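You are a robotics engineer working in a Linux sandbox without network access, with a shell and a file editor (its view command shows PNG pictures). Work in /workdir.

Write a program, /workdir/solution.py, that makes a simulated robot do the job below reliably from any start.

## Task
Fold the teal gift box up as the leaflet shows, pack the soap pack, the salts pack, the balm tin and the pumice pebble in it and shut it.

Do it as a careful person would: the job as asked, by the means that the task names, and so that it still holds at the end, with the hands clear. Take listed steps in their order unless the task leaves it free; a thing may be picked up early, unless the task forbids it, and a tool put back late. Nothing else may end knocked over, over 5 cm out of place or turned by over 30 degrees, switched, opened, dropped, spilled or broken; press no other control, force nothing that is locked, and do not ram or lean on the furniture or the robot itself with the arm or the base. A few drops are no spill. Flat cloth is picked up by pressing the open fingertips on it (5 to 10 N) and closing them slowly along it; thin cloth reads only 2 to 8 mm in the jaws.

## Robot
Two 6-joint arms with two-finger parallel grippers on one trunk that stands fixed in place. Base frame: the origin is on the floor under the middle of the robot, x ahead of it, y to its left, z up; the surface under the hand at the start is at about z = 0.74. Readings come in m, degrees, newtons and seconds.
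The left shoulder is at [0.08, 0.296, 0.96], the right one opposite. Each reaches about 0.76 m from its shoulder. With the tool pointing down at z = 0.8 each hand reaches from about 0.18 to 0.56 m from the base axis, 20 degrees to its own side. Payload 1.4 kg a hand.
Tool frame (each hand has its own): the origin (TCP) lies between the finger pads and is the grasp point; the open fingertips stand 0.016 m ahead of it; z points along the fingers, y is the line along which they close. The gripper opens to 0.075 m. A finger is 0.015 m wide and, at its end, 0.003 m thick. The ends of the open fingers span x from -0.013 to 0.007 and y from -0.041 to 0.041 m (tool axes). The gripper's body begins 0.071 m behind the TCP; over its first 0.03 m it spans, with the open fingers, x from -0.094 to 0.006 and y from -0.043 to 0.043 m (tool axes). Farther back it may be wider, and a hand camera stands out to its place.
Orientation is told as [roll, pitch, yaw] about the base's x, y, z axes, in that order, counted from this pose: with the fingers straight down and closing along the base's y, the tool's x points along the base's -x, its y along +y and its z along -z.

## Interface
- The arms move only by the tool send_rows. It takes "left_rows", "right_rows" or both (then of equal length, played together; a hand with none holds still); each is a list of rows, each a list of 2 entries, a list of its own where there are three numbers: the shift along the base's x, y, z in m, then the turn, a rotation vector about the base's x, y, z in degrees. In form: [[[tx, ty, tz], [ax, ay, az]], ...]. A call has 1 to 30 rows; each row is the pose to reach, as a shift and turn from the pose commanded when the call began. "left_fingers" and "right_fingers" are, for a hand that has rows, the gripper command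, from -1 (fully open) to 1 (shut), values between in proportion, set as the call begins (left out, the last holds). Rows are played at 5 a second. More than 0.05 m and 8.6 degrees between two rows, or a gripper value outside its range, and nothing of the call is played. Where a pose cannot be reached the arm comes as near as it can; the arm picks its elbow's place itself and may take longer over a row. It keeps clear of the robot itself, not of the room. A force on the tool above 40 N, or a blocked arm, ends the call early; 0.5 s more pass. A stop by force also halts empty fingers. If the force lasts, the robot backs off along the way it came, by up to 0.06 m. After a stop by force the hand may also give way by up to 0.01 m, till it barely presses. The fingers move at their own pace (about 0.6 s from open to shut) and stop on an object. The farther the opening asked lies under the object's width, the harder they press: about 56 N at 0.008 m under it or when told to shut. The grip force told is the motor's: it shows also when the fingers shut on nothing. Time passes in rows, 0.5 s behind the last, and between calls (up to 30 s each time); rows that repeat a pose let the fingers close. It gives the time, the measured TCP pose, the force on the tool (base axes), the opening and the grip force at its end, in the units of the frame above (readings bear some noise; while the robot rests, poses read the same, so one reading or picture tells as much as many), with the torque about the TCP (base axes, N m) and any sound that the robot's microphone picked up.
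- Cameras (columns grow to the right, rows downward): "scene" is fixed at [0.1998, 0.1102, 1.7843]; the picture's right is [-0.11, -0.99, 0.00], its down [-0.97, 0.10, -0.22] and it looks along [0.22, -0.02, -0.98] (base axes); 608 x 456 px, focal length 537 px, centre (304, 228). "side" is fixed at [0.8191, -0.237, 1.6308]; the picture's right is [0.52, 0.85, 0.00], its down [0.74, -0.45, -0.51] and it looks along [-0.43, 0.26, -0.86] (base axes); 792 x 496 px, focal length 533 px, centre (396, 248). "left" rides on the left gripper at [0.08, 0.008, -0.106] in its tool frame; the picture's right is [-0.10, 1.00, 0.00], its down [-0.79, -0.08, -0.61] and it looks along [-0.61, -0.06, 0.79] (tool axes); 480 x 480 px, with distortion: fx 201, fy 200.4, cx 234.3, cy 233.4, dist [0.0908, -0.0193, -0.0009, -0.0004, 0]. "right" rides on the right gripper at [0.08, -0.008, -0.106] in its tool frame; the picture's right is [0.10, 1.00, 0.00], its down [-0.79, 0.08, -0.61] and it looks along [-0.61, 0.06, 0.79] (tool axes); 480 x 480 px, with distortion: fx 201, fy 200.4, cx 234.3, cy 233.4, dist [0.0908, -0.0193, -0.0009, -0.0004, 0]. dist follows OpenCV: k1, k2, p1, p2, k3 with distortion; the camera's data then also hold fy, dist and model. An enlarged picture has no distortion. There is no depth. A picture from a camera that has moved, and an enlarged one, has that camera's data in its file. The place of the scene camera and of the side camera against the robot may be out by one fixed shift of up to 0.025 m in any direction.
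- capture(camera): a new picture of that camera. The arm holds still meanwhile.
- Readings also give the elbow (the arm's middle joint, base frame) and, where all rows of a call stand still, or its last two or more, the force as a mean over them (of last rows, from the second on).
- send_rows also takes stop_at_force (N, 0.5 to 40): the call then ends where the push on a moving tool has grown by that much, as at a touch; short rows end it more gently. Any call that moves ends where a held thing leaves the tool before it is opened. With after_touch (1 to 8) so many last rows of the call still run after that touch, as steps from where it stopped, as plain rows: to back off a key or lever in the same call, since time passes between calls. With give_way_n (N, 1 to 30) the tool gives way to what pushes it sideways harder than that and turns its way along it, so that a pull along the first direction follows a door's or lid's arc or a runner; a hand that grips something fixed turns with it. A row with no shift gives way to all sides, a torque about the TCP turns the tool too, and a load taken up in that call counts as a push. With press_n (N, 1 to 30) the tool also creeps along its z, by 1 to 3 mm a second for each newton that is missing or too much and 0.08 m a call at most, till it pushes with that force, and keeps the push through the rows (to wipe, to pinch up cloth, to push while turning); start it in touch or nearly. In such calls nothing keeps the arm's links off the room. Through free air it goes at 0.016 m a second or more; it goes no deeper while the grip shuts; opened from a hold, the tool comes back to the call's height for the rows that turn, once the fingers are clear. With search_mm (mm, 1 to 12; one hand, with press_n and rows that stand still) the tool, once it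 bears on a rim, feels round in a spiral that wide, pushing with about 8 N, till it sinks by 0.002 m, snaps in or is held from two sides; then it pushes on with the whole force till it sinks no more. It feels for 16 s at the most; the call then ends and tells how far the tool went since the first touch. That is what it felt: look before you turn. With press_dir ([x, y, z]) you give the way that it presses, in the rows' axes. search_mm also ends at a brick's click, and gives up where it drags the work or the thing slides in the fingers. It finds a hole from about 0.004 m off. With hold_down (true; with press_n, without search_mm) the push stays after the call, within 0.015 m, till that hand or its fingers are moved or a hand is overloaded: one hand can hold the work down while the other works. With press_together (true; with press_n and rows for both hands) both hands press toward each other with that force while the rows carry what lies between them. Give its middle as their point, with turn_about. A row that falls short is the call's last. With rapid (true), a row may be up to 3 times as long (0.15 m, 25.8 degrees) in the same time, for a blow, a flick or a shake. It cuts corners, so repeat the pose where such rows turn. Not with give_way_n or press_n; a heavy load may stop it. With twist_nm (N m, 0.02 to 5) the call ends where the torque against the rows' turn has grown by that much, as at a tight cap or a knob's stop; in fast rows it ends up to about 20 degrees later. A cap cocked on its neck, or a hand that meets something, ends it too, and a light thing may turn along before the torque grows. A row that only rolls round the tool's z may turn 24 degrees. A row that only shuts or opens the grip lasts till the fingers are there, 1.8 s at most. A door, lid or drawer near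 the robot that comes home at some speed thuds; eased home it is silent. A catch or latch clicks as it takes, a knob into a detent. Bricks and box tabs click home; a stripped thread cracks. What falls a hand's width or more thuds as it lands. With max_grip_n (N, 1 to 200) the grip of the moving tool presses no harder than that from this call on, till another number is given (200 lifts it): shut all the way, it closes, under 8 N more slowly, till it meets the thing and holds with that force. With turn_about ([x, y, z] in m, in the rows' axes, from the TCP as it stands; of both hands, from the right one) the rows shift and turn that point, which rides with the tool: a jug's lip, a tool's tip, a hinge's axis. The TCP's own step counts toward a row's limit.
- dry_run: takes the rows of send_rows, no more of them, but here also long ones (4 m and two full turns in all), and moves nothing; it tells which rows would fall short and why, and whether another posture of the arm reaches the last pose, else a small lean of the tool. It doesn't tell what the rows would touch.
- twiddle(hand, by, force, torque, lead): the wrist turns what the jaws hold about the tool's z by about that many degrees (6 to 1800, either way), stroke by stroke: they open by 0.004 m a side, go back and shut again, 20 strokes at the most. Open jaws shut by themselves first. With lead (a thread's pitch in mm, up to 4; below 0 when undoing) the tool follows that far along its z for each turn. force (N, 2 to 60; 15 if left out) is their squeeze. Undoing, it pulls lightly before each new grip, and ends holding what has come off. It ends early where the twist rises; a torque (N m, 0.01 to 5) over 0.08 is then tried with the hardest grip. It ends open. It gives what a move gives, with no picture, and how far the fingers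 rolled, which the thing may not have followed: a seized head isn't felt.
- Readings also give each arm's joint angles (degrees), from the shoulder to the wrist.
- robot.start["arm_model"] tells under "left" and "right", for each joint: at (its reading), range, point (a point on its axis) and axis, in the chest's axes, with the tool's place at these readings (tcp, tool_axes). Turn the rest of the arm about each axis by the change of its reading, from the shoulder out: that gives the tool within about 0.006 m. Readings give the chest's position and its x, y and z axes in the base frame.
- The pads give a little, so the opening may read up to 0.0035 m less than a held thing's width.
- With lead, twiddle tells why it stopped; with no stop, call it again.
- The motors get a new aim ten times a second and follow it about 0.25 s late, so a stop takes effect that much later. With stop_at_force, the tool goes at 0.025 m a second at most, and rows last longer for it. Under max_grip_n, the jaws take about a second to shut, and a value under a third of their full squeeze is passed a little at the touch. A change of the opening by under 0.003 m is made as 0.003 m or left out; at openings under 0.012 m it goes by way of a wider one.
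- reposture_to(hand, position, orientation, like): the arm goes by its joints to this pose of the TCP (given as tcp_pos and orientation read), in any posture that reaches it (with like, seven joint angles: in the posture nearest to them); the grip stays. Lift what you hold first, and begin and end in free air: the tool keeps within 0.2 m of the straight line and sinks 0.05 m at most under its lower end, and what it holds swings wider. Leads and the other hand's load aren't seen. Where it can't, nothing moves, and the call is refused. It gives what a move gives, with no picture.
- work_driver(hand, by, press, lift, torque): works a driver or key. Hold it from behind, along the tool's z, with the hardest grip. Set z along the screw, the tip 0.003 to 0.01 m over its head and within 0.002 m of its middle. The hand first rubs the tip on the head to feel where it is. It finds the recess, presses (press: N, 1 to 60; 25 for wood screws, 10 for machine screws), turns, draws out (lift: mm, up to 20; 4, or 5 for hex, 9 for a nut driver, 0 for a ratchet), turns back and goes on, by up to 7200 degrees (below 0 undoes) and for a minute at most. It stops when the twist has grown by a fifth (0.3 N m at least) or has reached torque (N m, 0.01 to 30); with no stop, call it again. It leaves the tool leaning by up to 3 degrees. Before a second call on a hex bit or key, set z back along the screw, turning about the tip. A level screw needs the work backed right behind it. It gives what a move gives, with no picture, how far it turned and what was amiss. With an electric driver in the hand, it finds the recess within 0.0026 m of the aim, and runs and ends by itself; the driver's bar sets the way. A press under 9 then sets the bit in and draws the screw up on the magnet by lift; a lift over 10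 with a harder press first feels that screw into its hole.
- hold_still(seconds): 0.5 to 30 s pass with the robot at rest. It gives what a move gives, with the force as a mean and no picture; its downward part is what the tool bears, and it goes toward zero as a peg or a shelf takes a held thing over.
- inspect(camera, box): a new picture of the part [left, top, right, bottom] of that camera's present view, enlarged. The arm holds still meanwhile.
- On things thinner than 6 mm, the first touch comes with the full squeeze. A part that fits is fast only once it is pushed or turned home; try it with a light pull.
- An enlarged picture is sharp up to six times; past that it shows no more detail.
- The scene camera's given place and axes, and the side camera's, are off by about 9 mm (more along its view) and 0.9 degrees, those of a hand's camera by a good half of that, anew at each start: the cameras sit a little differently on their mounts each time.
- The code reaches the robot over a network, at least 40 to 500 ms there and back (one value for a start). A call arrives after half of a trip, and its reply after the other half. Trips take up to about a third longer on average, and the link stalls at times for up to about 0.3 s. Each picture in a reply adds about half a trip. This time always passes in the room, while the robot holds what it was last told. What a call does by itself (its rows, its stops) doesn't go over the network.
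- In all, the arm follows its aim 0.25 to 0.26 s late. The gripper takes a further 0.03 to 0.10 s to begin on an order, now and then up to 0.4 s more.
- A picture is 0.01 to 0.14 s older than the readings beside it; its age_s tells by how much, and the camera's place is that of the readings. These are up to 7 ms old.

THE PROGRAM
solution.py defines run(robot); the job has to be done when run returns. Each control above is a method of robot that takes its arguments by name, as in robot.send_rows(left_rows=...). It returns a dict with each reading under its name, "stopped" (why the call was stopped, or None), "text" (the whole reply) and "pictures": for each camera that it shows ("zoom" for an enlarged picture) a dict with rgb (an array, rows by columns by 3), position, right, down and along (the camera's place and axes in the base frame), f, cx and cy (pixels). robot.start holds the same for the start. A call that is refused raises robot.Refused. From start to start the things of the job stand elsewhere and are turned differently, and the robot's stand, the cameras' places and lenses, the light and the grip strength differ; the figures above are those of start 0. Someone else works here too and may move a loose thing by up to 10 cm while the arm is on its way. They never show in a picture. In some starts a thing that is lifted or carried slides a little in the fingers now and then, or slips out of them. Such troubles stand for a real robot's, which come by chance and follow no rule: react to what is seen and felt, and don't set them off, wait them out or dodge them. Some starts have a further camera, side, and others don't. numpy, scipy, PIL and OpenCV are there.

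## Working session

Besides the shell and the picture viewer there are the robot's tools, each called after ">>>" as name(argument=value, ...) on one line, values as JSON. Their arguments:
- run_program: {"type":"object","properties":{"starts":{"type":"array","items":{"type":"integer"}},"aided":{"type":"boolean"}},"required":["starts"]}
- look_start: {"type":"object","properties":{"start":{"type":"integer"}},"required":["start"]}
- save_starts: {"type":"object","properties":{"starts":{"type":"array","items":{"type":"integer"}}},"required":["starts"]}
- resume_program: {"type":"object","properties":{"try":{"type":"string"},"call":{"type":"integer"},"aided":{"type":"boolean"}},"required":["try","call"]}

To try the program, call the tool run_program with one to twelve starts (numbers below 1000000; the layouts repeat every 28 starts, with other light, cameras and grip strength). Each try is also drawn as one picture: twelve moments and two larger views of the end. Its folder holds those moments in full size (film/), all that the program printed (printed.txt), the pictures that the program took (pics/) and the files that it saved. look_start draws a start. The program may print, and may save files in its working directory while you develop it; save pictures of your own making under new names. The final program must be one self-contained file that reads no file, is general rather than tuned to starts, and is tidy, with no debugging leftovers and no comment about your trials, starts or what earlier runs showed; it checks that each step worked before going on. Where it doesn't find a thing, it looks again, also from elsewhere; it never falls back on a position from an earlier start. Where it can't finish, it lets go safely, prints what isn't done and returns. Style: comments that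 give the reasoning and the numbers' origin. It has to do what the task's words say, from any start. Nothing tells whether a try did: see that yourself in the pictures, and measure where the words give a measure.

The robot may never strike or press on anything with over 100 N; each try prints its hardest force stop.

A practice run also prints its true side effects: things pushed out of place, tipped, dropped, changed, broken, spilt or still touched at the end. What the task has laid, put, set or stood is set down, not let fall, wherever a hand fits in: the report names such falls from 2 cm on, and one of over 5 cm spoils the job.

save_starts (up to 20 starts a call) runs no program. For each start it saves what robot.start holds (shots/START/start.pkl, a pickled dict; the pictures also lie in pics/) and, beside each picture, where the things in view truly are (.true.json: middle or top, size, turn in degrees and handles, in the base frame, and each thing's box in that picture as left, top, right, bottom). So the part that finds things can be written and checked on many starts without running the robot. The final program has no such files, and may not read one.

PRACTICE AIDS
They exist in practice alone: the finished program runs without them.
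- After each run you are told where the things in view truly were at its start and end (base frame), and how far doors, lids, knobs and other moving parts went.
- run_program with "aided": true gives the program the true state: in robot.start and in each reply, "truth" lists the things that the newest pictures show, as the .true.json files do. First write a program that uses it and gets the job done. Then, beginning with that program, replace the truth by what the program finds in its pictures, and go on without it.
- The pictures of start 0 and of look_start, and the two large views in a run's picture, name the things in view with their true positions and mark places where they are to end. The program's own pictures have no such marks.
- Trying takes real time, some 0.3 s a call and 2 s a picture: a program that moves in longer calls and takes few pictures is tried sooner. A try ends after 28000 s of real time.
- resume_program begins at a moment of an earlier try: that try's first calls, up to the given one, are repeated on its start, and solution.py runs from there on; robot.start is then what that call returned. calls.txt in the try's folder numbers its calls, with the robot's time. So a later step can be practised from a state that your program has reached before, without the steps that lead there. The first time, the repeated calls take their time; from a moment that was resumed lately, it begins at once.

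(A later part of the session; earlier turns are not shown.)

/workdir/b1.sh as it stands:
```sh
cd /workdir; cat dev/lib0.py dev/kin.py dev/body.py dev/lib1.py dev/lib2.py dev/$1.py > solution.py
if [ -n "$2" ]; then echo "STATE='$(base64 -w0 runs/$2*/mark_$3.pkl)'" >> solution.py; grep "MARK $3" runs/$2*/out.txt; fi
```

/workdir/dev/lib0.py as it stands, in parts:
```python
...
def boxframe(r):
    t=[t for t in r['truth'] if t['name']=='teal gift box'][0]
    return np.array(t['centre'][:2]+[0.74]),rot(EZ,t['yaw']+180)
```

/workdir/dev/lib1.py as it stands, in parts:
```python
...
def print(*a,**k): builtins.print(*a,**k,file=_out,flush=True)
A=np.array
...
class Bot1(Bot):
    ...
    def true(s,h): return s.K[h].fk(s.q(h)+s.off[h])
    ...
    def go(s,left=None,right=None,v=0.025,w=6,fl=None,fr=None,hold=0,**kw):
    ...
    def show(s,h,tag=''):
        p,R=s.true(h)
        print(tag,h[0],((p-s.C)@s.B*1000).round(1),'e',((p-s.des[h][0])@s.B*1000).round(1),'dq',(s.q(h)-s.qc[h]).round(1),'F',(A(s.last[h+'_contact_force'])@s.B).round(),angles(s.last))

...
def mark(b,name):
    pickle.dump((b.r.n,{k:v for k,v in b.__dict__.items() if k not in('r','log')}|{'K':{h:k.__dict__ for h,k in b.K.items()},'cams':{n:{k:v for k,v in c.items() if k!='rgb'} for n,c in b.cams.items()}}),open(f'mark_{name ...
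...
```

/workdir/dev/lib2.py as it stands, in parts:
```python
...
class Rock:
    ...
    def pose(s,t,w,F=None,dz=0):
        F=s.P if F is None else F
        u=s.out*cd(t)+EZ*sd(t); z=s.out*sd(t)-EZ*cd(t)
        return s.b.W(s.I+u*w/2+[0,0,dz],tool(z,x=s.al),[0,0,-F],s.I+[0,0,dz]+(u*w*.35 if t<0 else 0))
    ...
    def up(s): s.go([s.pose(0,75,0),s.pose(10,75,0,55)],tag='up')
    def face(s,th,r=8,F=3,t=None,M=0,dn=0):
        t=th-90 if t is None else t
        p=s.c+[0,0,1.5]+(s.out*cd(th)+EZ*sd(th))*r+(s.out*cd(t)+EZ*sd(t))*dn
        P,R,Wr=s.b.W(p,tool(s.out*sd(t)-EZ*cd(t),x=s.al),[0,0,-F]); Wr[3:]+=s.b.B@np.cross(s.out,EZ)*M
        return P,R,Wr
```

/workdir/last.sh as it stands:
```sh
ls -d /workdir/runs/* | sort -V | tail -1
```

```bash
cd /workdir && cat $(./last.sh)/out.txt | cut -c1-200
```

```text
free T31.4 w 57.6 g 0 t -0.4 I [96.4  2.5  3.6] F [ 11. -11.  -3.] {'left side': 27.5} [0.388 0.063]
close T34.0 w 2.2 g 57 t 2.6 I [95.2 -0.5 25.7] F [ 8. -8. 11.] {'left side': 92.6} [0.405 0.066]
t0 T35.4 w 2.2 g 56 t 2.8 I [94.6 -0.2 25.8] F [-1.  2.  9.] {'left side': 92.8} [0.405 0.066]
[ 0.1376  0.1734 -0.04  ]
  >> stopped in row 3 (left hand): the force on the tool passed its limit at 40 N (the readings are from after the stop); the commanded pose is now the measured one
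open T37.0 w 57.6 g 0 t 0.6 I [78.   2.4  2.2] F [  8. -10.   1.] {'left side': 49.9} [0.394 0.059]
back T38.4 w 57.6 g 0 t 1.2 I [97.2  1.1  7.8] F [-8.  9.  1.] {'left side': 49.9} [0.394 0.059]
close T40.9 w 2.2 g 56 t 1.2 I [96.8  4.7  8.6] F [10. -8.  6.] {'left side': 90.9} [0.403 0.061]
t0 T42.2 w 2.2 g 56 t 1.2 I [96.9  5.2  8.6] F [-1.  5.  4.] {'left side': 91.0} [0.403 0.061]
hold T63.1 w 2.2 g 56 t 1.3 I [96.   6.   8.2] F [-1.  3.  3.] {'left side': 91.0} [0.404 0.06 ]
[-0.0116  0.1651 -0.13  ]
open T65.0 w 58.3 g 0 t -0.2 I [97.5  3.6  5.3] F [-11.  10.  -0.] {'left side': 52.0} [0.398 0.056]
back T66.5 w 58.3 g 0 t -0.3 I [98.   4.2  7.1] F [-4.  5.  0.] {'left side': 52.0} [0.398 0.056]
close T69.0 w 2.2 g 56 t 1.7 I [95.8  0.   5.6] F [10. -9.  5.] {'left side': 91.5} [0.409 0.063]
t20 T71.0 w 2.2 g 56 t 20.7 I [95.  -1.5  5.6] F [ 4. -5.  3.] {'left side': 110.4} [0.404 0.062]
[-0.3056  0.2313 -0.26  ]
open T73.0 w 58.3 g 0 t 20.2 I [100.1  -0.3   3.7] F [-7.  9.  2.] {'left side': 57.8} [0.395 0.056]
back T75.0 w 58.3 g 0 t 2.5 I [101.6  -4.4   7.3] F [-6.  7.  3.] {'left side': 54.3} [0.404 0.058]
close T77.6 w 2.2 g 56 t 1.9 I [95.7 -0.6  9.3] F [10. -8.  6.] {'left side': 91.8} [0.415 0.065]
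t20 T79.7 w 2.2 g 56 t 20.9 I [94.2 -0.9  9.6] F [ 5. -4.  5.] {'left side': 110.5} [0.412 0.064]
[-0.3368  0.1829 -0.35  ]
open T81.7 w 57.8 g 0 t 19.9 I [99.4  1.4  5. ] F [-7.  9.  2.] {'left side': 60.1} [0.402 0.058]
LIMIT left [ 27.  84.  16.  79.  90. -41.]
back T84.0 w 57.6 g 0 t 1.2 I [100.9  -5.1   7.7] F [-8.  7.  6.] {'left side': 56.3} [0.403 0.062]
close T86.6 w 2.2 g 55 t 1.1 I [95.6 -1.2  2.4] F [ 9. -8.  4.] {'left side': 91.0} [0.408 0.071]
t20 T88.7 w 2.4 g 56 t 16.1 I [97.8 -2.6  3.5] F [ 8. -7.  6.] {'left side': 102.9} [0.39  0.069]
hold T119.5 w 2.2 g 56 t 18.0 I [97.8 -1.8  3.6] F [ 3. -2.  3.] {'left side': 107.1} [0.391 0.068]
[-0.057   0.4932 -0.29  ]
open T121.5 w 58.3 g 0 t 19.9 I [101.7  -3.4   5.9] F [-8.  9.  2.] {'left side': 60.3} [0.396 0.068]
back T123.6 w 58.1 g 0 t 3.1 I [103.5  -5.5  10.7] F [-10.   8.   2.] {'left side': 57.6} [0.408 0.069]
close T126.2 w 2.2 g 56 t 1.8 I [96.2 -0.2  6. ] F [ 10. -10.   4.] {'left side': 91.6} [0.418 0.073]
t20 T128.3 w 2.2 g 56 t 20.5 I [95.4 -0.5  6.5] F [ 5. -5.  4.] {'left side': 110.0} [0.414 0.073]
hold T159.1 w 2.2 g 57 t 21.4 I [95.2 -0.8  6.5] F [ 3. -3.  2.] {'left side': 110.9} [0.414 0.073]
[ 0.049   0.2154 -0.12  ]
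open T161.1 w 57.6 g 0 t 20.1 I [99.2 -0.2  4.6] F [-9.  9.  2.] {'left side': 65.0} [0.406 0.069]
LIMIT left [ 26.  84.  16.  79.  90. -45.]
back T163.2 w 57.4 g 0 t 2.6 I [100.9  -7.5   9.5] F [-3.  1.  8.] {'left side': 62.5} [0.41  0.073]
LIMIT left [ 25.  85.  16.  78.  90. -46.]
up T165.5 w 57.6 g 0 t 10.3 I [112.   -5.7  69. ] F [ 8. -8.  2.] {'left side': 62.5} [0.404 0.074]
MARK b 77
```

```bash
cd /workdir && cat > dev/e8.py <<'E'
def main(b):
    b.C,b.B=boxframe(b.last)
    r=Rock(b,'left',[101.5,0,0],[1,0,0],1,a=2,P=6)
    t=22
    r.go(r.pose(0,58,0,4),tag='free')
    for n in (4,8):
        r.go([r.pose(0,45),r.pose(0,3)],0,hold=1,tag='close',v=.006)
        b.C=A([.38,.065,.74])
        r.go(r.face(90+t,2,5,M=.4),tag='t%d'%t)
        for i in range(n): b.last=b.r.hold_still(seconds=30)
        r.show('hold')
        print(A(b.last['left_moment'])@b.B)
        r.go([r.pose(t,20,3),r.pose(t,58,0,2)],70,hold=2,tag='open')
        r.go(r.pose(0,50,0,4),tag='back'); b.C,b.B=boxframe(b.last)
    r.up()
    b.last=b.r.hold_still(seconds=30); r.show('hold')
    mark(b,'b')
E
./b1.sh e8 030 b
```

```text
MARK b 77
```

>>> resume_program(try="030_start0", call=77, aided=true)

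```text
start 0: the program ran to its end; ended at 588 s after 33 calls; force stops 1, the hardest at 40 N; side effects: none; picture: runs/031_start0/film.png
truly, at the start (base frame, m): teal gift box middle [0.386, 0.062, 0.741], turned -159.0 degrees; soap pack middle [0.326, 0.433, 0.751], turned -120.0 degrees; teal gift box inside top [0.387, 0.061, 0.743], turned -159.0 degrees; salts pack middle [0.531, -0.302, 0.751], turned -141.0 degrees; balm tin middle [0.316, -0.292, 0.75], turned 1.0 degrees; pumice pebble middle [0.446, 0.416, 0.751], turned 67.0 degrees; teal gift box inner wall middle [0.325, 0.221, 0.741], turned to 0.0 degrees (shut 90.0, open 0.0); teal gift box right back ear middle [0.311, -0.091, 0.741], turned to 0.0 degrees (shut 90.0, open 0.0); teal gift box wall top middle [0.335, 0.196, 0.741], turned to -0.0 degrees (shut 90.0, open 0.0); teal gift box front wall middle [0.344, 0.17, 0.741], turned to -0.0 degrees (shut 90.0, open 0.0); teal gift box right lid wing middle [0.361, -0.194, 0.741], turned to 0.0 degrees (shut 90.0, open 0.0); teal gift box back wall middle [0.428, -0.046, 0.741], turned to -0.0 degrees (shut 90.0, open 0.0); teal gift box right side middle [0.269, 0.017, 0.741], turned to 0.0 degrees (shut 90.0, open 0.0); teal gift box left front ear middle [0.461, 0.217, 0.741], turned to -0.0 degrees (shut 90.0, open 0.0); teal gift box right front ear middle [0.227, 0.126, 0.741], turned to -0.0 degrees (shut 90.0, open 0.0); teal gift box lid middle [0.468, -0.149, 0.741], turned to 0.0 degrees (shut 90.0, open 0.0)
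truly, at the end (base frame, m): teal gift box middle [0.38, 0.065, 0.742], turned -159.0 degrees; soap pack middle [0.326, 0.433, 0.751], turned -120.0 degrees; teal gift box inside top [0.381, 0.064, 0.743], turned -159.0 degrees; salts pack middle [0.532, -0.305, 0.751], turned -145.0 degrees; balm tin middle [0.316, -0.292, 0.75], turned 1.0 degrees; pumice pebble middle [0.446, 0.416, 0.751], turned 67.0 degrees; teal gift box left side middle [0.484, 0.104, 0.764], turned to 66.8 degrees (shut 90.0, open 0.0); teal gift box left back ear middle [0.525, -0.003, 0.764], turned to 0.6 degrees (shut 90.0, open 0.0); teal gift box left front ear middle [0.442, 0.214, 0.764], turned to 0.6 degrees (shut 90.0, open 0.0); teal gift box front wall middle [0.339, 0.173, 0.742], turned to 0.0 degrees (shut 90.0, open 0.0); teal gift box back wall middle [0.421, -0.043, 0.741], turned to -0.0 degrees (shut 90.0, open 0.0); teal gift box wall top middle [0.33, 0.199, 0.742], turned to -0.0 degrees (shut 90.0, open 0.0); gift box leaflet middle [0.731, 0.099, 0.873], turned -93.0 degrees; teal gift box inner wall middle [0.32, 0.224, 0.742], turned to 0.0 degrees (shut 90.0, open 0.0); teal gift box left lid wing middle [0.57, -0.109, 0.742], turned to 0.1 degrees (shut 90.0, open 0.0); teal gift box right side middle [0.263, 0.021, 0.742], turned to 0.2 degrees (shut 90.0, open 0.0)
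truly, parts that move: teal gift box inner wall turns from 90 (shut) to 0 (open) degrees: 0 at the start, 0 to 0 on the way, 0 at the end; teal gift box right back ear turns from 90 (shut) to 0 (open) degrees: 0 at the start, 0 to 0 on the way, 0 at the end; teal gift box wall top turns from 90 (shut) to 0 (open) degrees: -0 at the start, -0 to -0 on the way, -0 at the end; teal gift box front wall turns from 90 (shut) to 0 (open) degrees: -0 at the start, -0 to 0.6 on the way, 0 at the end; teal gift box right lid wing turns from 90 (shut) to 0 (open) degrees: 0 at the start, 0 to 0 on the way, 0 at the end; teal gift box back wall turns from 90 (shut) to 0 (open) degrees: -0 at the start, -0.7 to -0 on the way, -0 at the end; teal gift box right side turns from 90 (shut) to 0 (open) degrees: 0 at the start, 0 to 0.3 on the way, 0.2 at the end; teal gift box left front ear turns from 90 (shut) to 0 (open) degrees: -0 at the start, -0 to 0.9 on the way, 0.6 at the end
```

```bash
cd /workdir; cat $(./last.sh)/out.txt | cut -c1-200
```

```text
free T167.3 w 57.6 g 0 t 0.3 I [99.   2.7  3.8] F [-10.   9.   1.] {'left side': 62.2} [0.404 0.074]
close T169.9 w 2.2 g 57 t 2.9 I [95.1 -1.8  8.5] F [10. -8.  5.] {'left side': 92.8} [0.419 0.082]
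t22 T172.0 w 2.2 g 56 t 23.3 I [93.5 -2.8  8.6] F [ 4. -4.  3.] {'left side': 113.1} [0.391 0.072]
hold T295.2 w 2.2 g 56 t 24.4 I [93.8 -2.3  8.6] F [ 2. -0.  1.] {'left side': 114.1} [0.389 0.07 ]
[ 0.1212  0.1063 -0.02  ]
open T297.3 w 70.1 g 0 t 22.1 I [92.7 -1.2  3.5] F [-6.  7.  2.] {'left side': 67.2} [0.379 0.065]
back T299.5 w 70.1 g 0 t 1.9 I [94.7 -3.2  5.8] F [-9.  9.  1.] {'left side': 66.8} [0.38  0.065]
close T302.1 w 2.2 g 56 t 2.8 I [96.2 -4.1  8. ] F [ 9. -8.  5.] {'left side': 92.7} [0.392 0.073]
t22 T304.1 w 2.2 g 56 t 22.7 I [94.6 -5.   8.4] F [ 4. -3.  4.] {'left side': 112.4} [0.387 0.07 ]
hold T550.9 w 2.2 g 56 t 24.0 I [95.1 -4.7  8.3] F [ 0. -0.  2.] {'left side': 113.6} [0.386 0.069]
[ 0.0129  0.123  -0.09  ]
open T552.9 w 69.6 g 0 t 22.3 I [94.4 -2.   3. ] F [-6.  7.  3.] {'left side': 67.2} [0.379 0.065]
back T554.9 w 69.6 g 0 t 0.8 I [92.3  0.   6. ] F [-9.  9.  1.] {'left side': 66.8} [0.38  0.065]
up T556.9 w 69.6 g 0 t 10.1 I [100.6  -2.4  62.5] F [ 8. -9.  1.] {'left side': 66.8} [0.38  0.065]
hold T587.7 w 69.6 g 0 t 10.5 I [98.9 -0.2 57.8] F [ 5. -6. -1.] {'left side': 66.8} [0.38  0.065]
MARK b 110
```

```bash
cd /workdir
cat > dev/e8.py <<'E'
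def main(b):
    b.C,b.B=boxframe(b.last)
    r=Rock(b,'left',[101.5,0,0],[1,0,0],1,a=2,P=0)
    for t in (40,52,62):
        r.go([r.pose(0,45,0,12),r.face(90,17,0)],0,hold=1,tag='close',v=.008)
        r.go([r.face(90+t/2,17,3,M=.2),r.face(90+t,17,3,M=.2)],tag='t%d'%t)
        r.go([r.face(90+t,20,0,dn=15),r.face(110,20,0,dn=15),r.pose(0,50,0,12)],50,w=4,tag='open'); b.C,b.B=boxframe(b.last)
    r.up()
    mark(b,'b')
E
./b1.sh e8 030 b
```

```text
MARK b 77
```

>>> resume_program(try="030_start0", call=77, aided=true)

```text
start 0: the program ran to its end; ended at 201 s after 20 calls; force stops 0; side effects: none; picture: runs/032_start0/film.png
truly, at the start (base frame, m): teal gift box middle [0.386, 0.062, 0.741], turned -159.0 degrees; soap pack middle [0.326, 0.433, 0.751], turned -120.0 degrees; teal gift box inside top [0.387, 0.061, 0.743], turned -159.0 degrees; salts pack middle [0.531, -0.302, 0.751], turned -141.0 degrees; balm tin middle [0.316, -0.292, 0.75], turned 1.0 degrees; pumice pebble middle [0.446, 0.416, 0.751], turned 67.0 degrees; teal gift box inner wall middle [0.325, 0.221, 0.741], turned to 0.0 degrees (shut 90.0, open 0.0); teal gift box right back ear middle [0.311, -0.091, 0.741], turned to 0.0 degrees (shut 90.0, open 0.0); teal gift box wall top middle [0.335, 0.196, 0.741], turned to -0.0 degrees (shut 90.0, open 0.0); teal gift box front wall middle [0.344, 0.17, 0.741], turned to -0.0 degrees (shut 90.0, open 0.0); teal gift box right lid wing middle [0.361, -0.194, 0.741], turned to 0.0 degrees (shut 90.0, open 0.0); teal gift box back wall middle [0.428, -0.046, 0.741], turned to -0.0 degrees (shut 90.0, open 0.0); teal gift box right side middle [0.269, 0.017, 0.741], turned to 0.0 degrees (shut 90.0,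 open 0.0); teal gift box left front ear middle [0.461, 0.217, 0.741], turned to -0.0 degrees (shut 90.0, open 0.0); teal gift box right front ear middle [0.227, 0.126, 0.741], turned to -0.0 degrees (shut 90.0, open 0.0); teal gift box lid middle [0.468, -0.149, 0.741], turned to 0.0 degrees (shut 90.0, open 0.0)
truly, at the end (base frame, m): teal gift box middle [0.256, 0.003, 0.742], turned -155.0 degrees; soap pack middle [0.326, 0.433, 0.751], turned -120.0 degrees; teal gift box inside top [0.256, 0.001, 0.743], turned -155.0 degrees; salts pack middle [0.532, -0.305, 0.751], turned -145.0 degrees; balm tin middle [0.29, -0.343, 0.75], turned 23.0 degrees; pumice pebble middle [0.446, 0.416, 0.751], turned 67.0 degrees; teal gift box left side middle [0.353, 0.049, 0.765], turned to 74.6 degrees (shut 90.0, open 0.0); teal gift box left back ear middle [0.403, -0.055, 0.764], turned to -1.3 degrees (shut 90.0, open 0.0); teal gift box left front ear middle [0.304, 0.155, 0.764], turned to -1.3 degrees (shut 90.0, open 0.0); teal gift box front wall middle [0.206, 0.108, 0.742], turned to 0.0 degrees (shut 90.0, open 0.0); teal gift box back wall middle [0.305, -0.102, 0.741], turned to -0.0 degrees (shut 90.0, open 0.0); teal gift box wall top middle [0.195, 0.132, 0.742], turned to -0.0 degrees (shut 90.0, open 0.0); teal gift box inner wall middle [0.183, 0.157, 0.742], turned to 0.0 degrees (shut 90.0, open 0.0); teal gift box left lid wing middle [0.458, -0.155, 0.742], turned to 0.3 degrees (shut 90.0, open 0.0); teal gift box right side middle [0.142, -0.051, 0.741], turned to -0.0 degrees (shut 90.0, open 0.0); teal gift box lid middle [0.352, -0.202, 0.741], turned to 0.0 degrees (shut 90.0, open 0.0)
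truly, parts that move: teal gift box inner wall turns from 90 (shut) to 0 (open) degrees: 0 at the start, 0 to 0 on the way, 0 at the end; teal gift box right back ear turns from 90 (shut) to 0 (open) degrees: 0 at the start, 0 to 0 on the way, 0 at the end; teal gift box wall top turns from 90 (shut) to 0 (open) degrees: -0 at the start, -0 to -0 on the way, -0 at the end; teal gift box front wall turns from 90 (shut) to 0 (open) degrees: -0 at the start, -0 to -0 on the way, 0 at the end; teal gift box right lid wing turns from 90 (shut) to 0 (open) degrees: 0 at the start, 0 to 0.1 on the way, 0.1 at the end; teal gift box back wall turns from 90 (shut) to 0 (open) degrees: -0 at the start, -0 to -0 on the way, -0 at the end; teal gift box right side turns from 90 (shut) to 0 (open) degrees: 0 at the start, 0 to 0.2 on the way, -0 at the end; teal gift box left front ear turns from 90 (shut) to 0 (open) degrees: -0 at the start, -1.3 to 0.7 on the way, -1.3 at the end
```

```bash
cd /workdir; cat $(./last.sh)/out.txt | cut -c1-200
```

```text
close T168.9 w 0.0 g 41 t 0.3 I [128.4  -0.1  15.7] F [ 11. -10.  -2.] {'left side': 63.8} [0.378 0.065]
t40 T171.8 w 0.0 g 41 t 39.6 I [161.8   2.2  15.1] F [ 4. -5. -1.] {'left side': 46.0} [0.337 0.05 ]
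open T175.1 w 50.4 g 0 t 1.6 I [200.5  -4.   11.2] F [-10.   9.   0.] {'left side': 49.2} [0.313 0.039]
close T179.7 w 0.0 g 43 t 0.2 I [131.8   0.6  18. ] F [ 7. -8. -2.] {'left side': 56.7} [0.287 0.025]
t52 T182.9 w 0.0 g 43 t 54.1 I [162.4  -5.6  17.1] F [ 4. -1.  6.] {'left side': 34.5} [0.255 0.009]
open T186.9 w 50.4 g 0 t 1.0 I [167.5  -3.2  14.9] F [-7.  7.  1.] {'left side': 46.0} [0.255 0.006]
close T190.7 w 0.0 g 39 t 1.7 I [111.8   1.4  26.3] F [ 6. -7.  2.] {'left side': 81.1} [0.255 0.005]
t62 T194.3 w 0.0 g 39 t 66.4 I [86.6  2.6 29.9] F [ 0.  6. 12.] {'left side': 135.6} [0.257 0.005]
open T198.9 w 49.2 g 0 t 2.0 I [106.9   4.5  15.9] F [-3.  7.  2.] {'left side': 94.9, 'left front ear': -1.3, 'left back ear': -1.3} [0.256 0.003]
up T200.9 w 49.4 g 0 t 9.7 I [108.9  -3.8  63. ] F [ 4. -7. -1.] {'left side': 75.1, 'left back ear': -1.3, 'left front ear': -1.3} [0.256 0.003]
MARK b 97
```

```bash
cd /workdir && cat > dev/e8.py <<'E'
def main(b):
    b.C,b.B=boxframe(b.last)
    r=Rock(b,'left',[101.5,0,0],[1,0,0],1,a=42,P=10)
    r.go(r.pose(10,75,0,55),75,hold=2); r.go(r.pose(10,75,0)); r.go(r.pose(10,75),tag='down')
    r.go([r.pose(10,56),r.pose(42,56)],56,tag='rock')
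    for g in (30,22,16,11,6):
        r.go(r.pose(42,g),g,v=.008,hold=1,max_grip_n=15,tag='close')
        r.go(r.pose(42,56),56,v=.008,hold=1,max_grip_n=200)
        r.go(r.pose(15,75),75,v=.008,tag='open')
        r.go([r.pose(15,56),r.pose(42,56)],56)
    r.go(r.pose(15,75),75,v=.008,tag='open')
    r.up()
    mark(b,'b')
E
./b1.sh e8 030 b
```

```text
MARK b 77
```

>>> resume_program(try="030_start0", call=77, aided=true)

```text
start 0: the program ran to its end; ended at 223 s after 52 calls; force stops 0; side effects: none; picture: runs/033_start0/film.png
truly, at the start (base frame, m): teal gift box middle [0.386, 0.062, 0.741], turned -159.0 degrees; soap pack middle [0.326, 0.433, 0.751], turned -120.0 degrees; teal gift box inside top [0.387, 0.061, 0.743], turned -159.0 degrees; salts pack middle [0.531, -0.302, 0.751], turned -141.0 degrees; balm tin middle [0.316, -0.292, 0.75], turned 1.0 degrees; pumice pebble middle [0.446, 0.416, 0.751], turned 67.0 degrees; teal gift box inner wall middle [0.325, 0.221, 0.741], turned to 0.0 degrees (shut 90.0, open 0.0); teal gift box right back ear middle [0.311, -0.091, 0.741], turned to 0.0 degrees (shut 90.0, open 0.0); teal gift box wall top middle [0.335, 0.196, 0.741], turned to -0.0 degrees (shut 90.0, open 0.0); teal gift box front wall middle [0.344, 0.17, 0.741], turned to -0.0 degrees (shut 90.0, open 0.0); teal gift box right lid wing middle [0.361, -0.194, 0.741], turned to 0.0 degrees (shut 90.0, open 0.0); teal gift box back wall middle [0.428, -0.046, 0.741], turned to -0.0 degrees (shut 90.0, open 0.0); teal gift box right side middle [0.269, 0.017, 0.741], turned to 0.0 degrees (shut 90.0, open 0.0); teal gift box left front ear middle [0.461, 0.217, 0.741], turned to -0.0 degrees (shut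 90.0, open 0.0); teal gift box right front ear middle [0.227, 0.126, 0.741], turned to -0.0 degrees (shut 90.0, open 0.0); teal gift box lid middle [0.468, -0.149, 0.741], turned to 0.0 degrees (shut 90.0, open 0.0)
truly, at the end (base frame, m): teal gift box middle [0.374, 0.057, 0.742], turned -159.0 degrees; soap pack middle [0.326, 0.433, 0.751], turned -120.0 degrees; teal gift box inside top [0.374, 0.055, 0.743], turned -159.0 degrees; salts pack middle [0.532, -0.305, 0.751], turned -145.0 degrees; balm tin middle [0.316, -0.292, 0.75], turned 1.0 degrees; pumice pebble middle [0.446, 0.416, 0.751], turned 67.0 degrees; teal gift box left side middle [0.477, 0.097, 0.764], turned to 67.5 degrees (shut 90.0, open 0.0); teal gift box left front ear middle [0.434, 0.206, 0.764], turned to 0.7 degrees (shut 90.0, open 0.0); teal gift box left back ear middle [0.518, -0.011, 0.764], turned to 0.6 degrees (shut 90.0, open 0.0); teal gift box front wall middle [0.332, 0.165, 0.742], turned to 0.0 degrees (shut 90.0, open 0.0); teal gift box back wall middle [0.415, -0.051, 0.742], turned to -0.0 degrees (shut 90.0, open 0.0); teal gift box wall top middle [0.322, 0.19, 0.742], turned to -0.0 degrees (shut 90.0, open 0.0); gift box leaflet middle [0.731, 0.099, 0.873], turned -93.0 degrees; teal gift box inner wall middle [0.312, 0.216, 0.742], turned to 0.0 degrees (shut 90.0, open 0.0); teal gift box left lid wing middle [0.564, -0.115, 0.742], turned to 0.1 degrees (shut 90.0, open 0.0); teal gift box right side middle [0.256, 0.012, 0.742], turned to 0.2 degrees (shut 90.0, open 0.0)
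truly, parts that move: teal gift box inner wall turns from 90 (shut) to 0 (open) degrees: 0 at the start, 0 to 0 on the way, 0 at the end; teal gift box right back ear turns from 90 (shut) to 0 (open) degrees: 0 at the start, 0 to 0.1 on the way, 0.1 at the end; teal gift box wall top turns from 90 (shut) to 0 (open) degrees: -0 at the start, -0 to -0 on the way, -0 at the end; teal gift box front wall turns from 90 (shut) to 0 (open) degrees: -0 at the start, -0 to 0.1 on the way, 0 at the end; teal gift box right lid wing turns from 90 (shut) to 0 (open) degrees: 0 at the start, 0 to 0 on the way, 0 at the end; teal gift box back wall turns from 90 (shut) to 0 (open) degrees: -0 at the start, -0 to -0 on the way, -0 at the end; teal gift box right side turns from 90 (shut) to 0 (open) degrees: 0 at the start, 0 to 0.2 on the way, 0.2 at the end; teal gift box left front ear turns from 90 (shut) to 0 (open) degrees: -0 at the start, -0 to 0.7 on the way, 0.7 at the end
```

```bash
cd /workdir; cat $(./last.sh)/out.txt | cut -c1-200
```

```text
down T171.1 w 74.4 g 0 t 10.1 I [55.8  0.2 -0.3] F [ 0. -1. 12.] {'left side': 62.5} [0.404 0.074]
rock T173.7 w 55.9 g 0 t 41.0 I [63.5 -2.2  3. ] F [ 4. -5.  7.] {'left side': 89.7} [0.398 0.071]
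close T175.9 w 35.5 g 0 t 43.7 I [68.7 -0.9  1.5] F [ 4. -1. 12.] {'left side': 112.3} [0.398 0.071]
open T180.3 w 74.6 g 0 t 16.5 I [71.7  4.5  0.6] F [-4.  5. 10.] {'left side': 66.6} [0.397 0.07 ]
close T185.2 w 34.8 g 0 t 44.5 I [71.9  0.2  0.8] F [ 4.  0. 12.] {'left side': 111.0} [0.395 0.07 ]
open T189.5 w 74.2 g 0 t 17.2 I [76.6  4.4  1.1] F [-3.  5. 10.] {'left side': 67.7} [0.394 0.069]
close T194.0 w 40.8 g 10 t 45.9 I [96.1 -0.3  3.1] F [ 3.  1. 14.] {'left side': 61.5} [0.376 0.059]
open T198.3 w 74.4 g 0 t 16.6 I [97.7  3.8  1.1] F [-4.  6. 11.] {'left side': 61.9} [0.375 0.058]
close T202.8 w 40.1 g 10 t 45.4 I [95.8 -0.5  3.3] F [ 3.  0. 14.] {'left side': 64.2} [0.374 0.057]
open T206.9 w 74.6 g 0 t 16.5 I [98.4  3.6  0.8] F [-5.  5. 11.] {'left side': 64.0} [0.373 0.057]
close T212.0 w 35.0 g 10 t 46.2 I [97.6 -2.   7.3] F [ 2. -2. 16.] {'left side': 70.3} [0.372 0.057]
open T216.3 w 74.6 g 0 t 16.3 I [97.   2.5  0.3] F [-4.  5. 10.] {'left side': 67.7} [0.372 0.057]
open T220.9 w 74.6 g 0 t 16.3 I [98.1  2.9  0.5] F [-4.  5. 10.] {'left side': 67.6} [0.372 0.057]
up T223.3 w 74.9 g 0 t 10.3 I [95.3  1.  59.5] F [ 7. -8.  1.] {'left side': 67.5} [0.374 0.057]
MARK b 129
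```

```bash
cd /workdir && cat > dev/e8.py <<'E'
def main(b):
    b.C,b.B=boxframe(b.last)
    r=Rock(b,'left',[101.5,0,0],[1,0,0],1,a=2,P=0)
    r.go(r.pose(0,58,0,14))
    for t in (45,64):
        r.go([r.pose(0,45,0,14),r.face(90,20,0)],0,hold=1,tag='close',v=.008)
        for th in (70,90,110,90+t,110,90,70,90):
            r.go([r.face(x,20,2,M=.1) for x in np.linspace(r.th if hasattr(r,'th') else 90,th,4)[1:]],tag='t%d'%th); r.th=th; print('   ',(A(b.last['left_moment'])@b.B).round(2))
        r.go(r.pose(0,30,0,16),50,w=4,tag='open',hold=2); b.C,b.B=boxframe(b.last)
    r.up()
    mark(b,'b')
E
./b1.sh e8 030 b
```

```text
MARK b 77
```

>>> resume_program(try="030_start0", call=77, aided=true)

```text
start 0: the program ran to its end; ended at 220 s after 44 calls; force stops 1, the hardest at 40 N; side effects: none; picture: runs/034_start0/film.png
truly, at the start (base frame, m): teal gift box middle [0.386, 0.062, 0.741], turned -159.0 degrees; soap pack middle [0.326, 0.433, 0.751], turned -120.0 degrees; teal gift box inside top [0.387, 0.061, 0.743], turned -159.0 degrees; salts pack middle [0.531, -0.302, 0.751], turned -141.0 degrees; balm tin middle [0.316, -0.292, 0.75], turned 1.0 degrees; pumice pebble middle [0.446, 0.416, 0.751], turned 67.0 degrees; teal gift box inner wall middle [0.325, 0.221, 0.741], turned to 0.0 degrees (shut 90.0, open 0.0); teal gift box right back ear middle [0.311, -0.091, 0.741], turned to 0.0 degrees (shut 90.0, open 0.0); teal gift box wall top middle [0.335, 0.196, 0.741], turned to -0.0 degrees (shut 90.0, open 0.0); teal gift box front wall middle [0.344, 0.17, 0.741], turned to -0.0 degrees (shut 90.0, open 0.0); teal gift box right lid wing middle [0.361, -0.194, 0.741], turned to 0.0 degrees (shut 90.0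, open 0.0); teal gift box back wall middle [0.428, -0.046, 0.741], turned to -0.0 degrees (shut 90.0, open 0.0); teal gift box right side middle [0.269, 0.017, 0.741], turned to 0.0 degrees (shut 90.0, open 0.0); teal gift box left front ear middle [0.461, 0.217, 0.741], turned to -0.0 degrees (shut 90.0, open 0.0); teal gift box right front ear middle [0.227, 0.126, 0.741], turned to -0.0 degrees (shut 90.0, open 0.0); teal gift box lid middle [0.468, -0.149, 0.741], turned to 0.0 degrees (shut 90.0, open 0.0)
truly, at the end (base frame, m): teal gift box middle [0.428, 0.055, 0.742], turned -163.0 degrees; soap pack middle [0.326, 0.433, 0.751], turned -120.0 degrees; teal gift box inside top [0.429, 0.054, 0.743], turned -163.0 degrees; salts pack middle [0.535, -0.314, 0.751], turned -157.0 degrees; balm tin middle [0.316, -0.292, 0.75], turned 1.0 degrees; pumice pebble middle [0.446, 0.416, 0.751], turned 67.0 degrees; teal gift box left side middle [0.529, 0.085, 0.765], turned to 80.6 degrees (shut 90.0, open 0.0); teal gift box left front ear middle [0.5, 0.199, 0.765], turned to -7.6 degrees (shut 90.0, open 0.0); teal gift box left back ear middle [0.566, -0.024, 0.765], turned to -7.8 degrees (shut 90.0, open 0.0); teal gift box front wall middle [0.395, 0.166, 0.742], turned to 0.5 degrees (shut 90.0, open 0.0); gift box leaflet middle [0.732, 0.099, 0.873], turned -93.0 degrees; teal gift box back wall middle [0.461, -0.056, 0.742], turned to 0.4 degrees (shut 90.0, open 0.0); teal gift box wall top middle [0.387, 0.193, 0.742], turned to 0.0 degrees (shut 90.0, open 0.0); teal gift box inner wall middle [0.38, 0.218, 0.742], turned to 0.0 degrees (shut 90.0, open 0.0); teal gift box left lid wing middle [0.605, -0.131, 0.742], turned to 0.0 degrees (shut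 90.0, open 0.0); teal gift box right side middle [0.308, 0.02, 0.742], turned to 0.3 degrees (shut 90.0, open 0.0)
truly, parts that move: teal gift box inner wall turns from 90 (shut) to 0 (open) degrees: 0 at the start, 0 to 0 on the way, 0 at the end; teal gift box right back ear turns from 90 (shut) to 0 (open) degrees: 0 at the start, 0 to 1.3 on the way, 1.3 at the end; teal gift box wall top turns from 90 (shut) to 0 (open) degrees: -0 at the start, -0 to -0 on the way, 0 at the end; teal gift box front wall turns from 90 (shut) to 0 (open) degrees: -0 at the start, -0 to 0.7 on the way, 0.5 at the end; teal gift box right lid wing turns from 90 (shut) to 0 (open) degrees: 0 at the start, 0 to 0 on the way, 0 at the end; teal gift box back wall turns from 90 (shut) to 0 (open) degrees: -0 at the start, -0.1 to 3 on the way, 0.4 at the end; teal gift box right side turns from 90 (shut) to 0 (open) degrees: 0 at the start, 0 to 0.4 on the way, 0.3 at the end; teal gift box left front ear turns from 90 (shut) to 0 (open) degrees: -0 at the start, -15.1 to 0.7 on the way, -7.6 at the end
```

```bash
cd /workdir; cat $(./last.sh)/out.txt | cut -c1-200
```

```text
close T169.6 w 1.9 g 57 t -0.5 I [98.   0.8 22.1] F [ 11. -10.  -1.] {'left side': 89.2} [0.403 0.076]
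LIMIT left [ 26.  83.  16.  85.  85. -44.]
LIMIT left [ 24.  83.  16.  89.  81. -46.]
LIMIT left [ 22.  84.  16.  94.  77. -49.]
  >> stopped in row 6 (left hand): the arm was blocked; the commanded pose is now the measured one
t70 T172.9 w 2.2 g 56 t -12.7 I [103.8   2.4  20.5] F [ 2. -2.  3.] {'left side': 77.2} [0.396 0.08 ]
    [-0.52 -0.52 -0.07]
LIMIT left [ 24.  83.  16.  89.  81. -46.]
LIMIT left [ 26.  83.  16.  85.  85. -44.]
t90 T175.1 w 2.2 g 56 t -3.8 I [80.5 17.8 11. ] F [10. -9. -2.] {'left side': 88.4, 'back wall': 2.2} [0.41  0.069]
    [-0.02  0.19 -0.16]
t110 T177.5 w 2.2 g 56 t 19.4 I [91.6 -1.9 23.1] F [ 6. -6.  2.] {'left side': 108.9, 'back wall': 1.6} [0.408 0.069]
    [-0.46  0.23 -0.24]
t135 T180.0 w 2.2 g 56 t 43.7 I [82.6 -1.2 15.3] F [-2. -1.  6.] {'left side': 133.6, 'right back ear': 1.2} [0.406 0.066]
    [-0.34  0.24 -0.15]
t110 T182.4 w 2.2 g 56 t 21.1 I [92.3  0.3 20.7] F [-5.  6.  3.] {'left side': 110.9, 'left back ear': -1.1} [0.412 0.066]
    [-0.27 -0.05  0.16]
t90 T184.9 w 1.9 g 56 t 1.0 I [96.4  3.6 22.3] F [-10.   9.   3.] {'left side': 91.3, 'left back ear': -1.1, 'back wall': 1.6} [0.415 0.068]
    [-0.3  -0.11  0.18]
LIMIT left [ 26.  83.  16.  85.  85. -44.]
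LIMIT left [ 24.  83.  16.  89.  81. -46.]
LIMIT left [ 22.  84.  16.  94.  77. -49.]
t70 T187.4 w 2.2 g 56 t -12.3 I [102.1   3.4  17.4] F [ 1. -4. 14.] {'left side': 78.1, 'left back ear': -1.1} [0.4   0.078]
    [-0.3  -1.03  0.15]
LIMIT left [ 24.  83.  16.  89.  81. -46.]
LIMIT left [ 26.  83.  16.  85.  85. -44.]
t90 T189.8 w 2.2 g 56 t -3.6 I [80.6 16.9  9.7] F [11. -9. -3.] {'left side': 89.1, 'left back ear': -1.5, 'back wall': 2.0} [0.411 0.069]
    [-0.02  0.16 -0.12]
open T191.6 w 49.9 g 0 t -0.4 I [76.3 16.  17.7] F [-10.  10.   0.] {'left side': 72.9, 'left back ear': -1.5} [0.417 0.067]
LIMIT left [ 26.  83.  16.  80.  90. -44.]
close T194.2 w 2.2 g 56 t -0.5 I [96.5 12.4 19.5] F [ 12. -10.  -0.] {'left side': 89.4, 'left back ear': -1.4} [0.421 0.06 ]
LIMIT left [ 26.  83.  16.  85.  85. -45.]
LIMIT left [ 24.  84.  16.  89.  81. -47.]
LIMIT left [ 23.  85.  16.  94.  77. -50.]
t70 T196.8 w 2.2 g 56 t -11.5 I [102.4  12.8  15.8] F [-0. -4. 12.] {'left side': 79.3, 'left back ear': -1.4} [0.403 0.07 ]
    [ 0.54 -0.3   0.12]
LIMIT left [ 24.  84.  16.  89.  81. -47.]
LIMIT left [ 26.  83.  16.  85.  85. -45.]
t90 T199.2 w 2.2 g 56 t -3.7 I [88.5 21.2 13.9] F [ 9. -9. -1.] {'left side': 87.8, 'left back ear': -1.5, 'back wall': 2.7} [0.418 0.056]
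    [-0.15  0.16 -0.21]
t110 T201.7 w 1.9 g 56 t 19.0 I [92.  10.1 21.7] F [ 7. -7.  2.] {'left side': 108.6, 'left back ear': -1.5, 'back wall': 1.6} [0.422 0.052]
    [-0.3   0.25 -0.27]
t154 T204.6 w 4.1 g 56 t 61.3 I [81.5 10.5  8.8] F [-1. -1. 12.] {'left side': 145.1, 'left front ear': -10.0, 'left back ear': -10.4, 'right back ear': 1.3} [0.421 0.048]
    [-0.22  1.95  0.17]
t110 T207.6 w 2.2 g 56 t 21.2 I [92.7 13.1 18.8] F [-6.  8.  3.] {'left side': 111.0, 'left front ear': -7.6, 'left back ear': -7.8} [0.428 0.05 ]
    [-0.26 -0.08  0.16]
t90 T210.2 w 1.9 g 56 t 1.2 I [97.  15.4 19.8] F [-7.  7.  3.] {'left side': 91.5, 'left front ear': -7.6, 'left back ear': -7.8} [0.432 0.05 ]
    [-0.29 -0.11  0.18]
LIMIT left [ 26.  83.  16.  85.  85. -45.]
LIMIT left [ 24.  84.  16.  89.  81. -47.]
LIMIT left [ 23.  85.  16.  94.  77. -50.]
t70 T212.7 w 2.2 g 57 t -10.1 I [103.7  12.6  16.4] F [-2. -2. 13.] {'left side': 80.5, 'left front ear': -7.6, 'left back ear': -7.8} [0.411 0.062]
    [ 0.22 -0.66  0.28]
LIMIT left [ 24.  84.  16.  89.  81. -47.]
LIMIT left [ 26.  83.  16.  85.  85. -45.]
t90 T215.1 w 2.2 g 56 t -3.5 I [89.6 19.1 15.8] F [ 9. -8. -1.] {'left side': 87.9, 'left front ear': -7.6, 'left back ear': -7.8, 'back wall': 3.0} [0.417 0.056]
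    [-0.15  0.16 -0.16]
LIMIT left [ 27.  83.  16.  80.  90. -44.]
  >> stopped in row 4 (left hand): the force on the tool passed its limit at 40 N (the readings are from after the stop); the commanded pose is now the measured one
open T217.0 w 49.7 g 0 t -3.0 I [67.2 25.8  3.2] F [ 8. -8. -0.] {'left side': 80.7, 'left front ear': -7.6, 'left back ear': -7.8} [0.424 0.054]
LIMIT left [ 26.  85.  16.  78.  90. -45.]
LIMIT left [ 29.  78.  16.  78.  97. -43.]
up T219.4 w 49.7 g 0 t 8.5 I [98.4  7.2 43.8] F [-0.  1. -3.] {'left side': 80.6, 'left front ear': -7.6, 'left back ear': -7.8} [0.428 0.055]
MARK b 121
```

```bash
cd /workdir
cat summ.py geo.py; python3 - <<'E'
import json,glob
for f in glob.glob('/workdir/shots/3/pics/*.true.json')[:1]:
    print(open(f).read()[:600])
import pickle
for i in range(28):
    T={}
    for f in glob.glob(f'/workdir/shots/{i}/pics/*.true.json'):
        d=json.load(open(f)); d=d if isinstance(d,list) else d['things']
        for t in d: T[t['name']]=t
    L=T.get('gift box leaflet'); b=T['teal gift box']
    print(i,b['centre'][:2],b['yaw']+180-360*(b['yaw']>0),L and (L['centre'],L['yaw'],L.get('size')),[n for n in T if 'gift' not in n and n not in('soap pack','salts pack','balm tin','pumice pebble')])
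E
```

```text
import json,glob,pickle,sys
for s in range(40):
    th={}
    for f in glob.glob(f'shots/{s}/pics/*.true.json'):
        for t in json.load(open(f))['things']: th[t['name']]=t
    if not th: continue
    st=pickle.load(open(f'shots/{s}/start.pkl','rb'))
    print(s,list(st['pictures']), st['left_tcp_pos'],st['right_tcp_pos'],st['chest position'])
    for n,t in th.items():
        if 'moves' not in t: print('    ',n,t.get('centre',t.get('top')),t.get('size'),t.get('yaw'),t.get('foot_top_z'))
import json,glob,numpy as np,collections
D=collections.defaultdict(list)
for s in range(40):
    th={}
    for f in glob.glob(f'shots/{s}/pics/*.true.json'):
        for t in json.load(open(f))['things']: th[t['name']]=t
    b=th['teal gift box']; a=np.radians(b['yaw']+180); c=np.array(b['centre'])
    R=np.array([[np.cos(a),-np.sin(a),0],[np.sin(a),np.cos(a),0],[0,0,1]])
    for n,t in th.items():
        if 'moves' in t:
            h=t.get('handles',[t['centre']])[0]
            D[n].append(np.r_[(np.array(t['centre'])-c)@R*1000,(np.array(t['pivot'])-c)@R*1000,np.array(t['axis'])@R,(np.array(h)-c)@R*1000,t['shut_open']])
np.set_printoptions(precision=1,suppress=True,linewidth=200)
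for n,v in sorted(D.items()): print(n[14:].ljust(18),len(v),np.mean(v,0))
{"time_s": 0.0, "things": [{"name": "teal gift box", "centre": [0.45, 0.032, 0.741], "size": [0.203, 0.183, 0.003], "yaw": 160.0, "tilt": 0, "foot_top_z": [0.74, 0.743], "box": [361, 223, 445, 293]}, {"name": "soap pack", "centre": [0.411, 0.302, 0.751], "size": [0.075, 0.05, 0.022], "yaw": -107.0, "tilt": 0, "foot_top_z": [0.74, 0.762], "box": [325, 184, 345, 197]}, {"name": "teal gift box inside", "top": [0.449, 0.031, 0.743], "size": [0.176, 0.146], "yaw": 160.0}, {"name": "salts pack", "centre": [0.565, -0.362, 0.751], "size": [0.07, 0.046, 0.022], "yaw": -66.0, "tilt": 0, "foot_top_z": [0
0 [0.386, 0.062] 21.0 None []
1 [0.384, 0.113] 16.0 None []
2 [0.38, -0.041] -15.0 None []
3 [0.45, 0.032] -20.0 None []
4 [0.441, 0.136] -9.0 None []
5 [0.491, 0.063] -20.0 None []
6 [0.439, 0.111] -8.0 None []
7 [0.422, -0.029] -29.0 None []
8 [0.47, 0.05] 13.0 None []
9 [0.494, 0.104] 9.0 None []
10 [0.479, 0.009] -25.0 None []
11 [0.485, 0.141] -10.0 None []
12 [0.49, 0.014] -6.0 None []
13 [0.383, 0.115] 39.0 None []
14 [0.498, -0.039] -17.0 None []
15 [0.51, 0.094] 17.0 None []
16 [0.427, 0.098] -8.0 None []
17 [0.47, 0.074] -28.0 None []
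18 [0.482, 0.116] -4.0 None []
19 [0.47, 0.028] 12.0 None []
20 [0.484, -0.009] -27.0 None []
21 [0.487, 0.108] -17.0 None []
22 [0.43, 0.069] 7.0 None []
23 [0.485, 0.097] 4.0 None []
24 [0.494, 0.148] -15.0 None []
25 [0.489, 0.01] -31.0 None []
26 [0.481, 0.0] -12.0 None []
27 [0.381, 0.013] -21.0 None []
```

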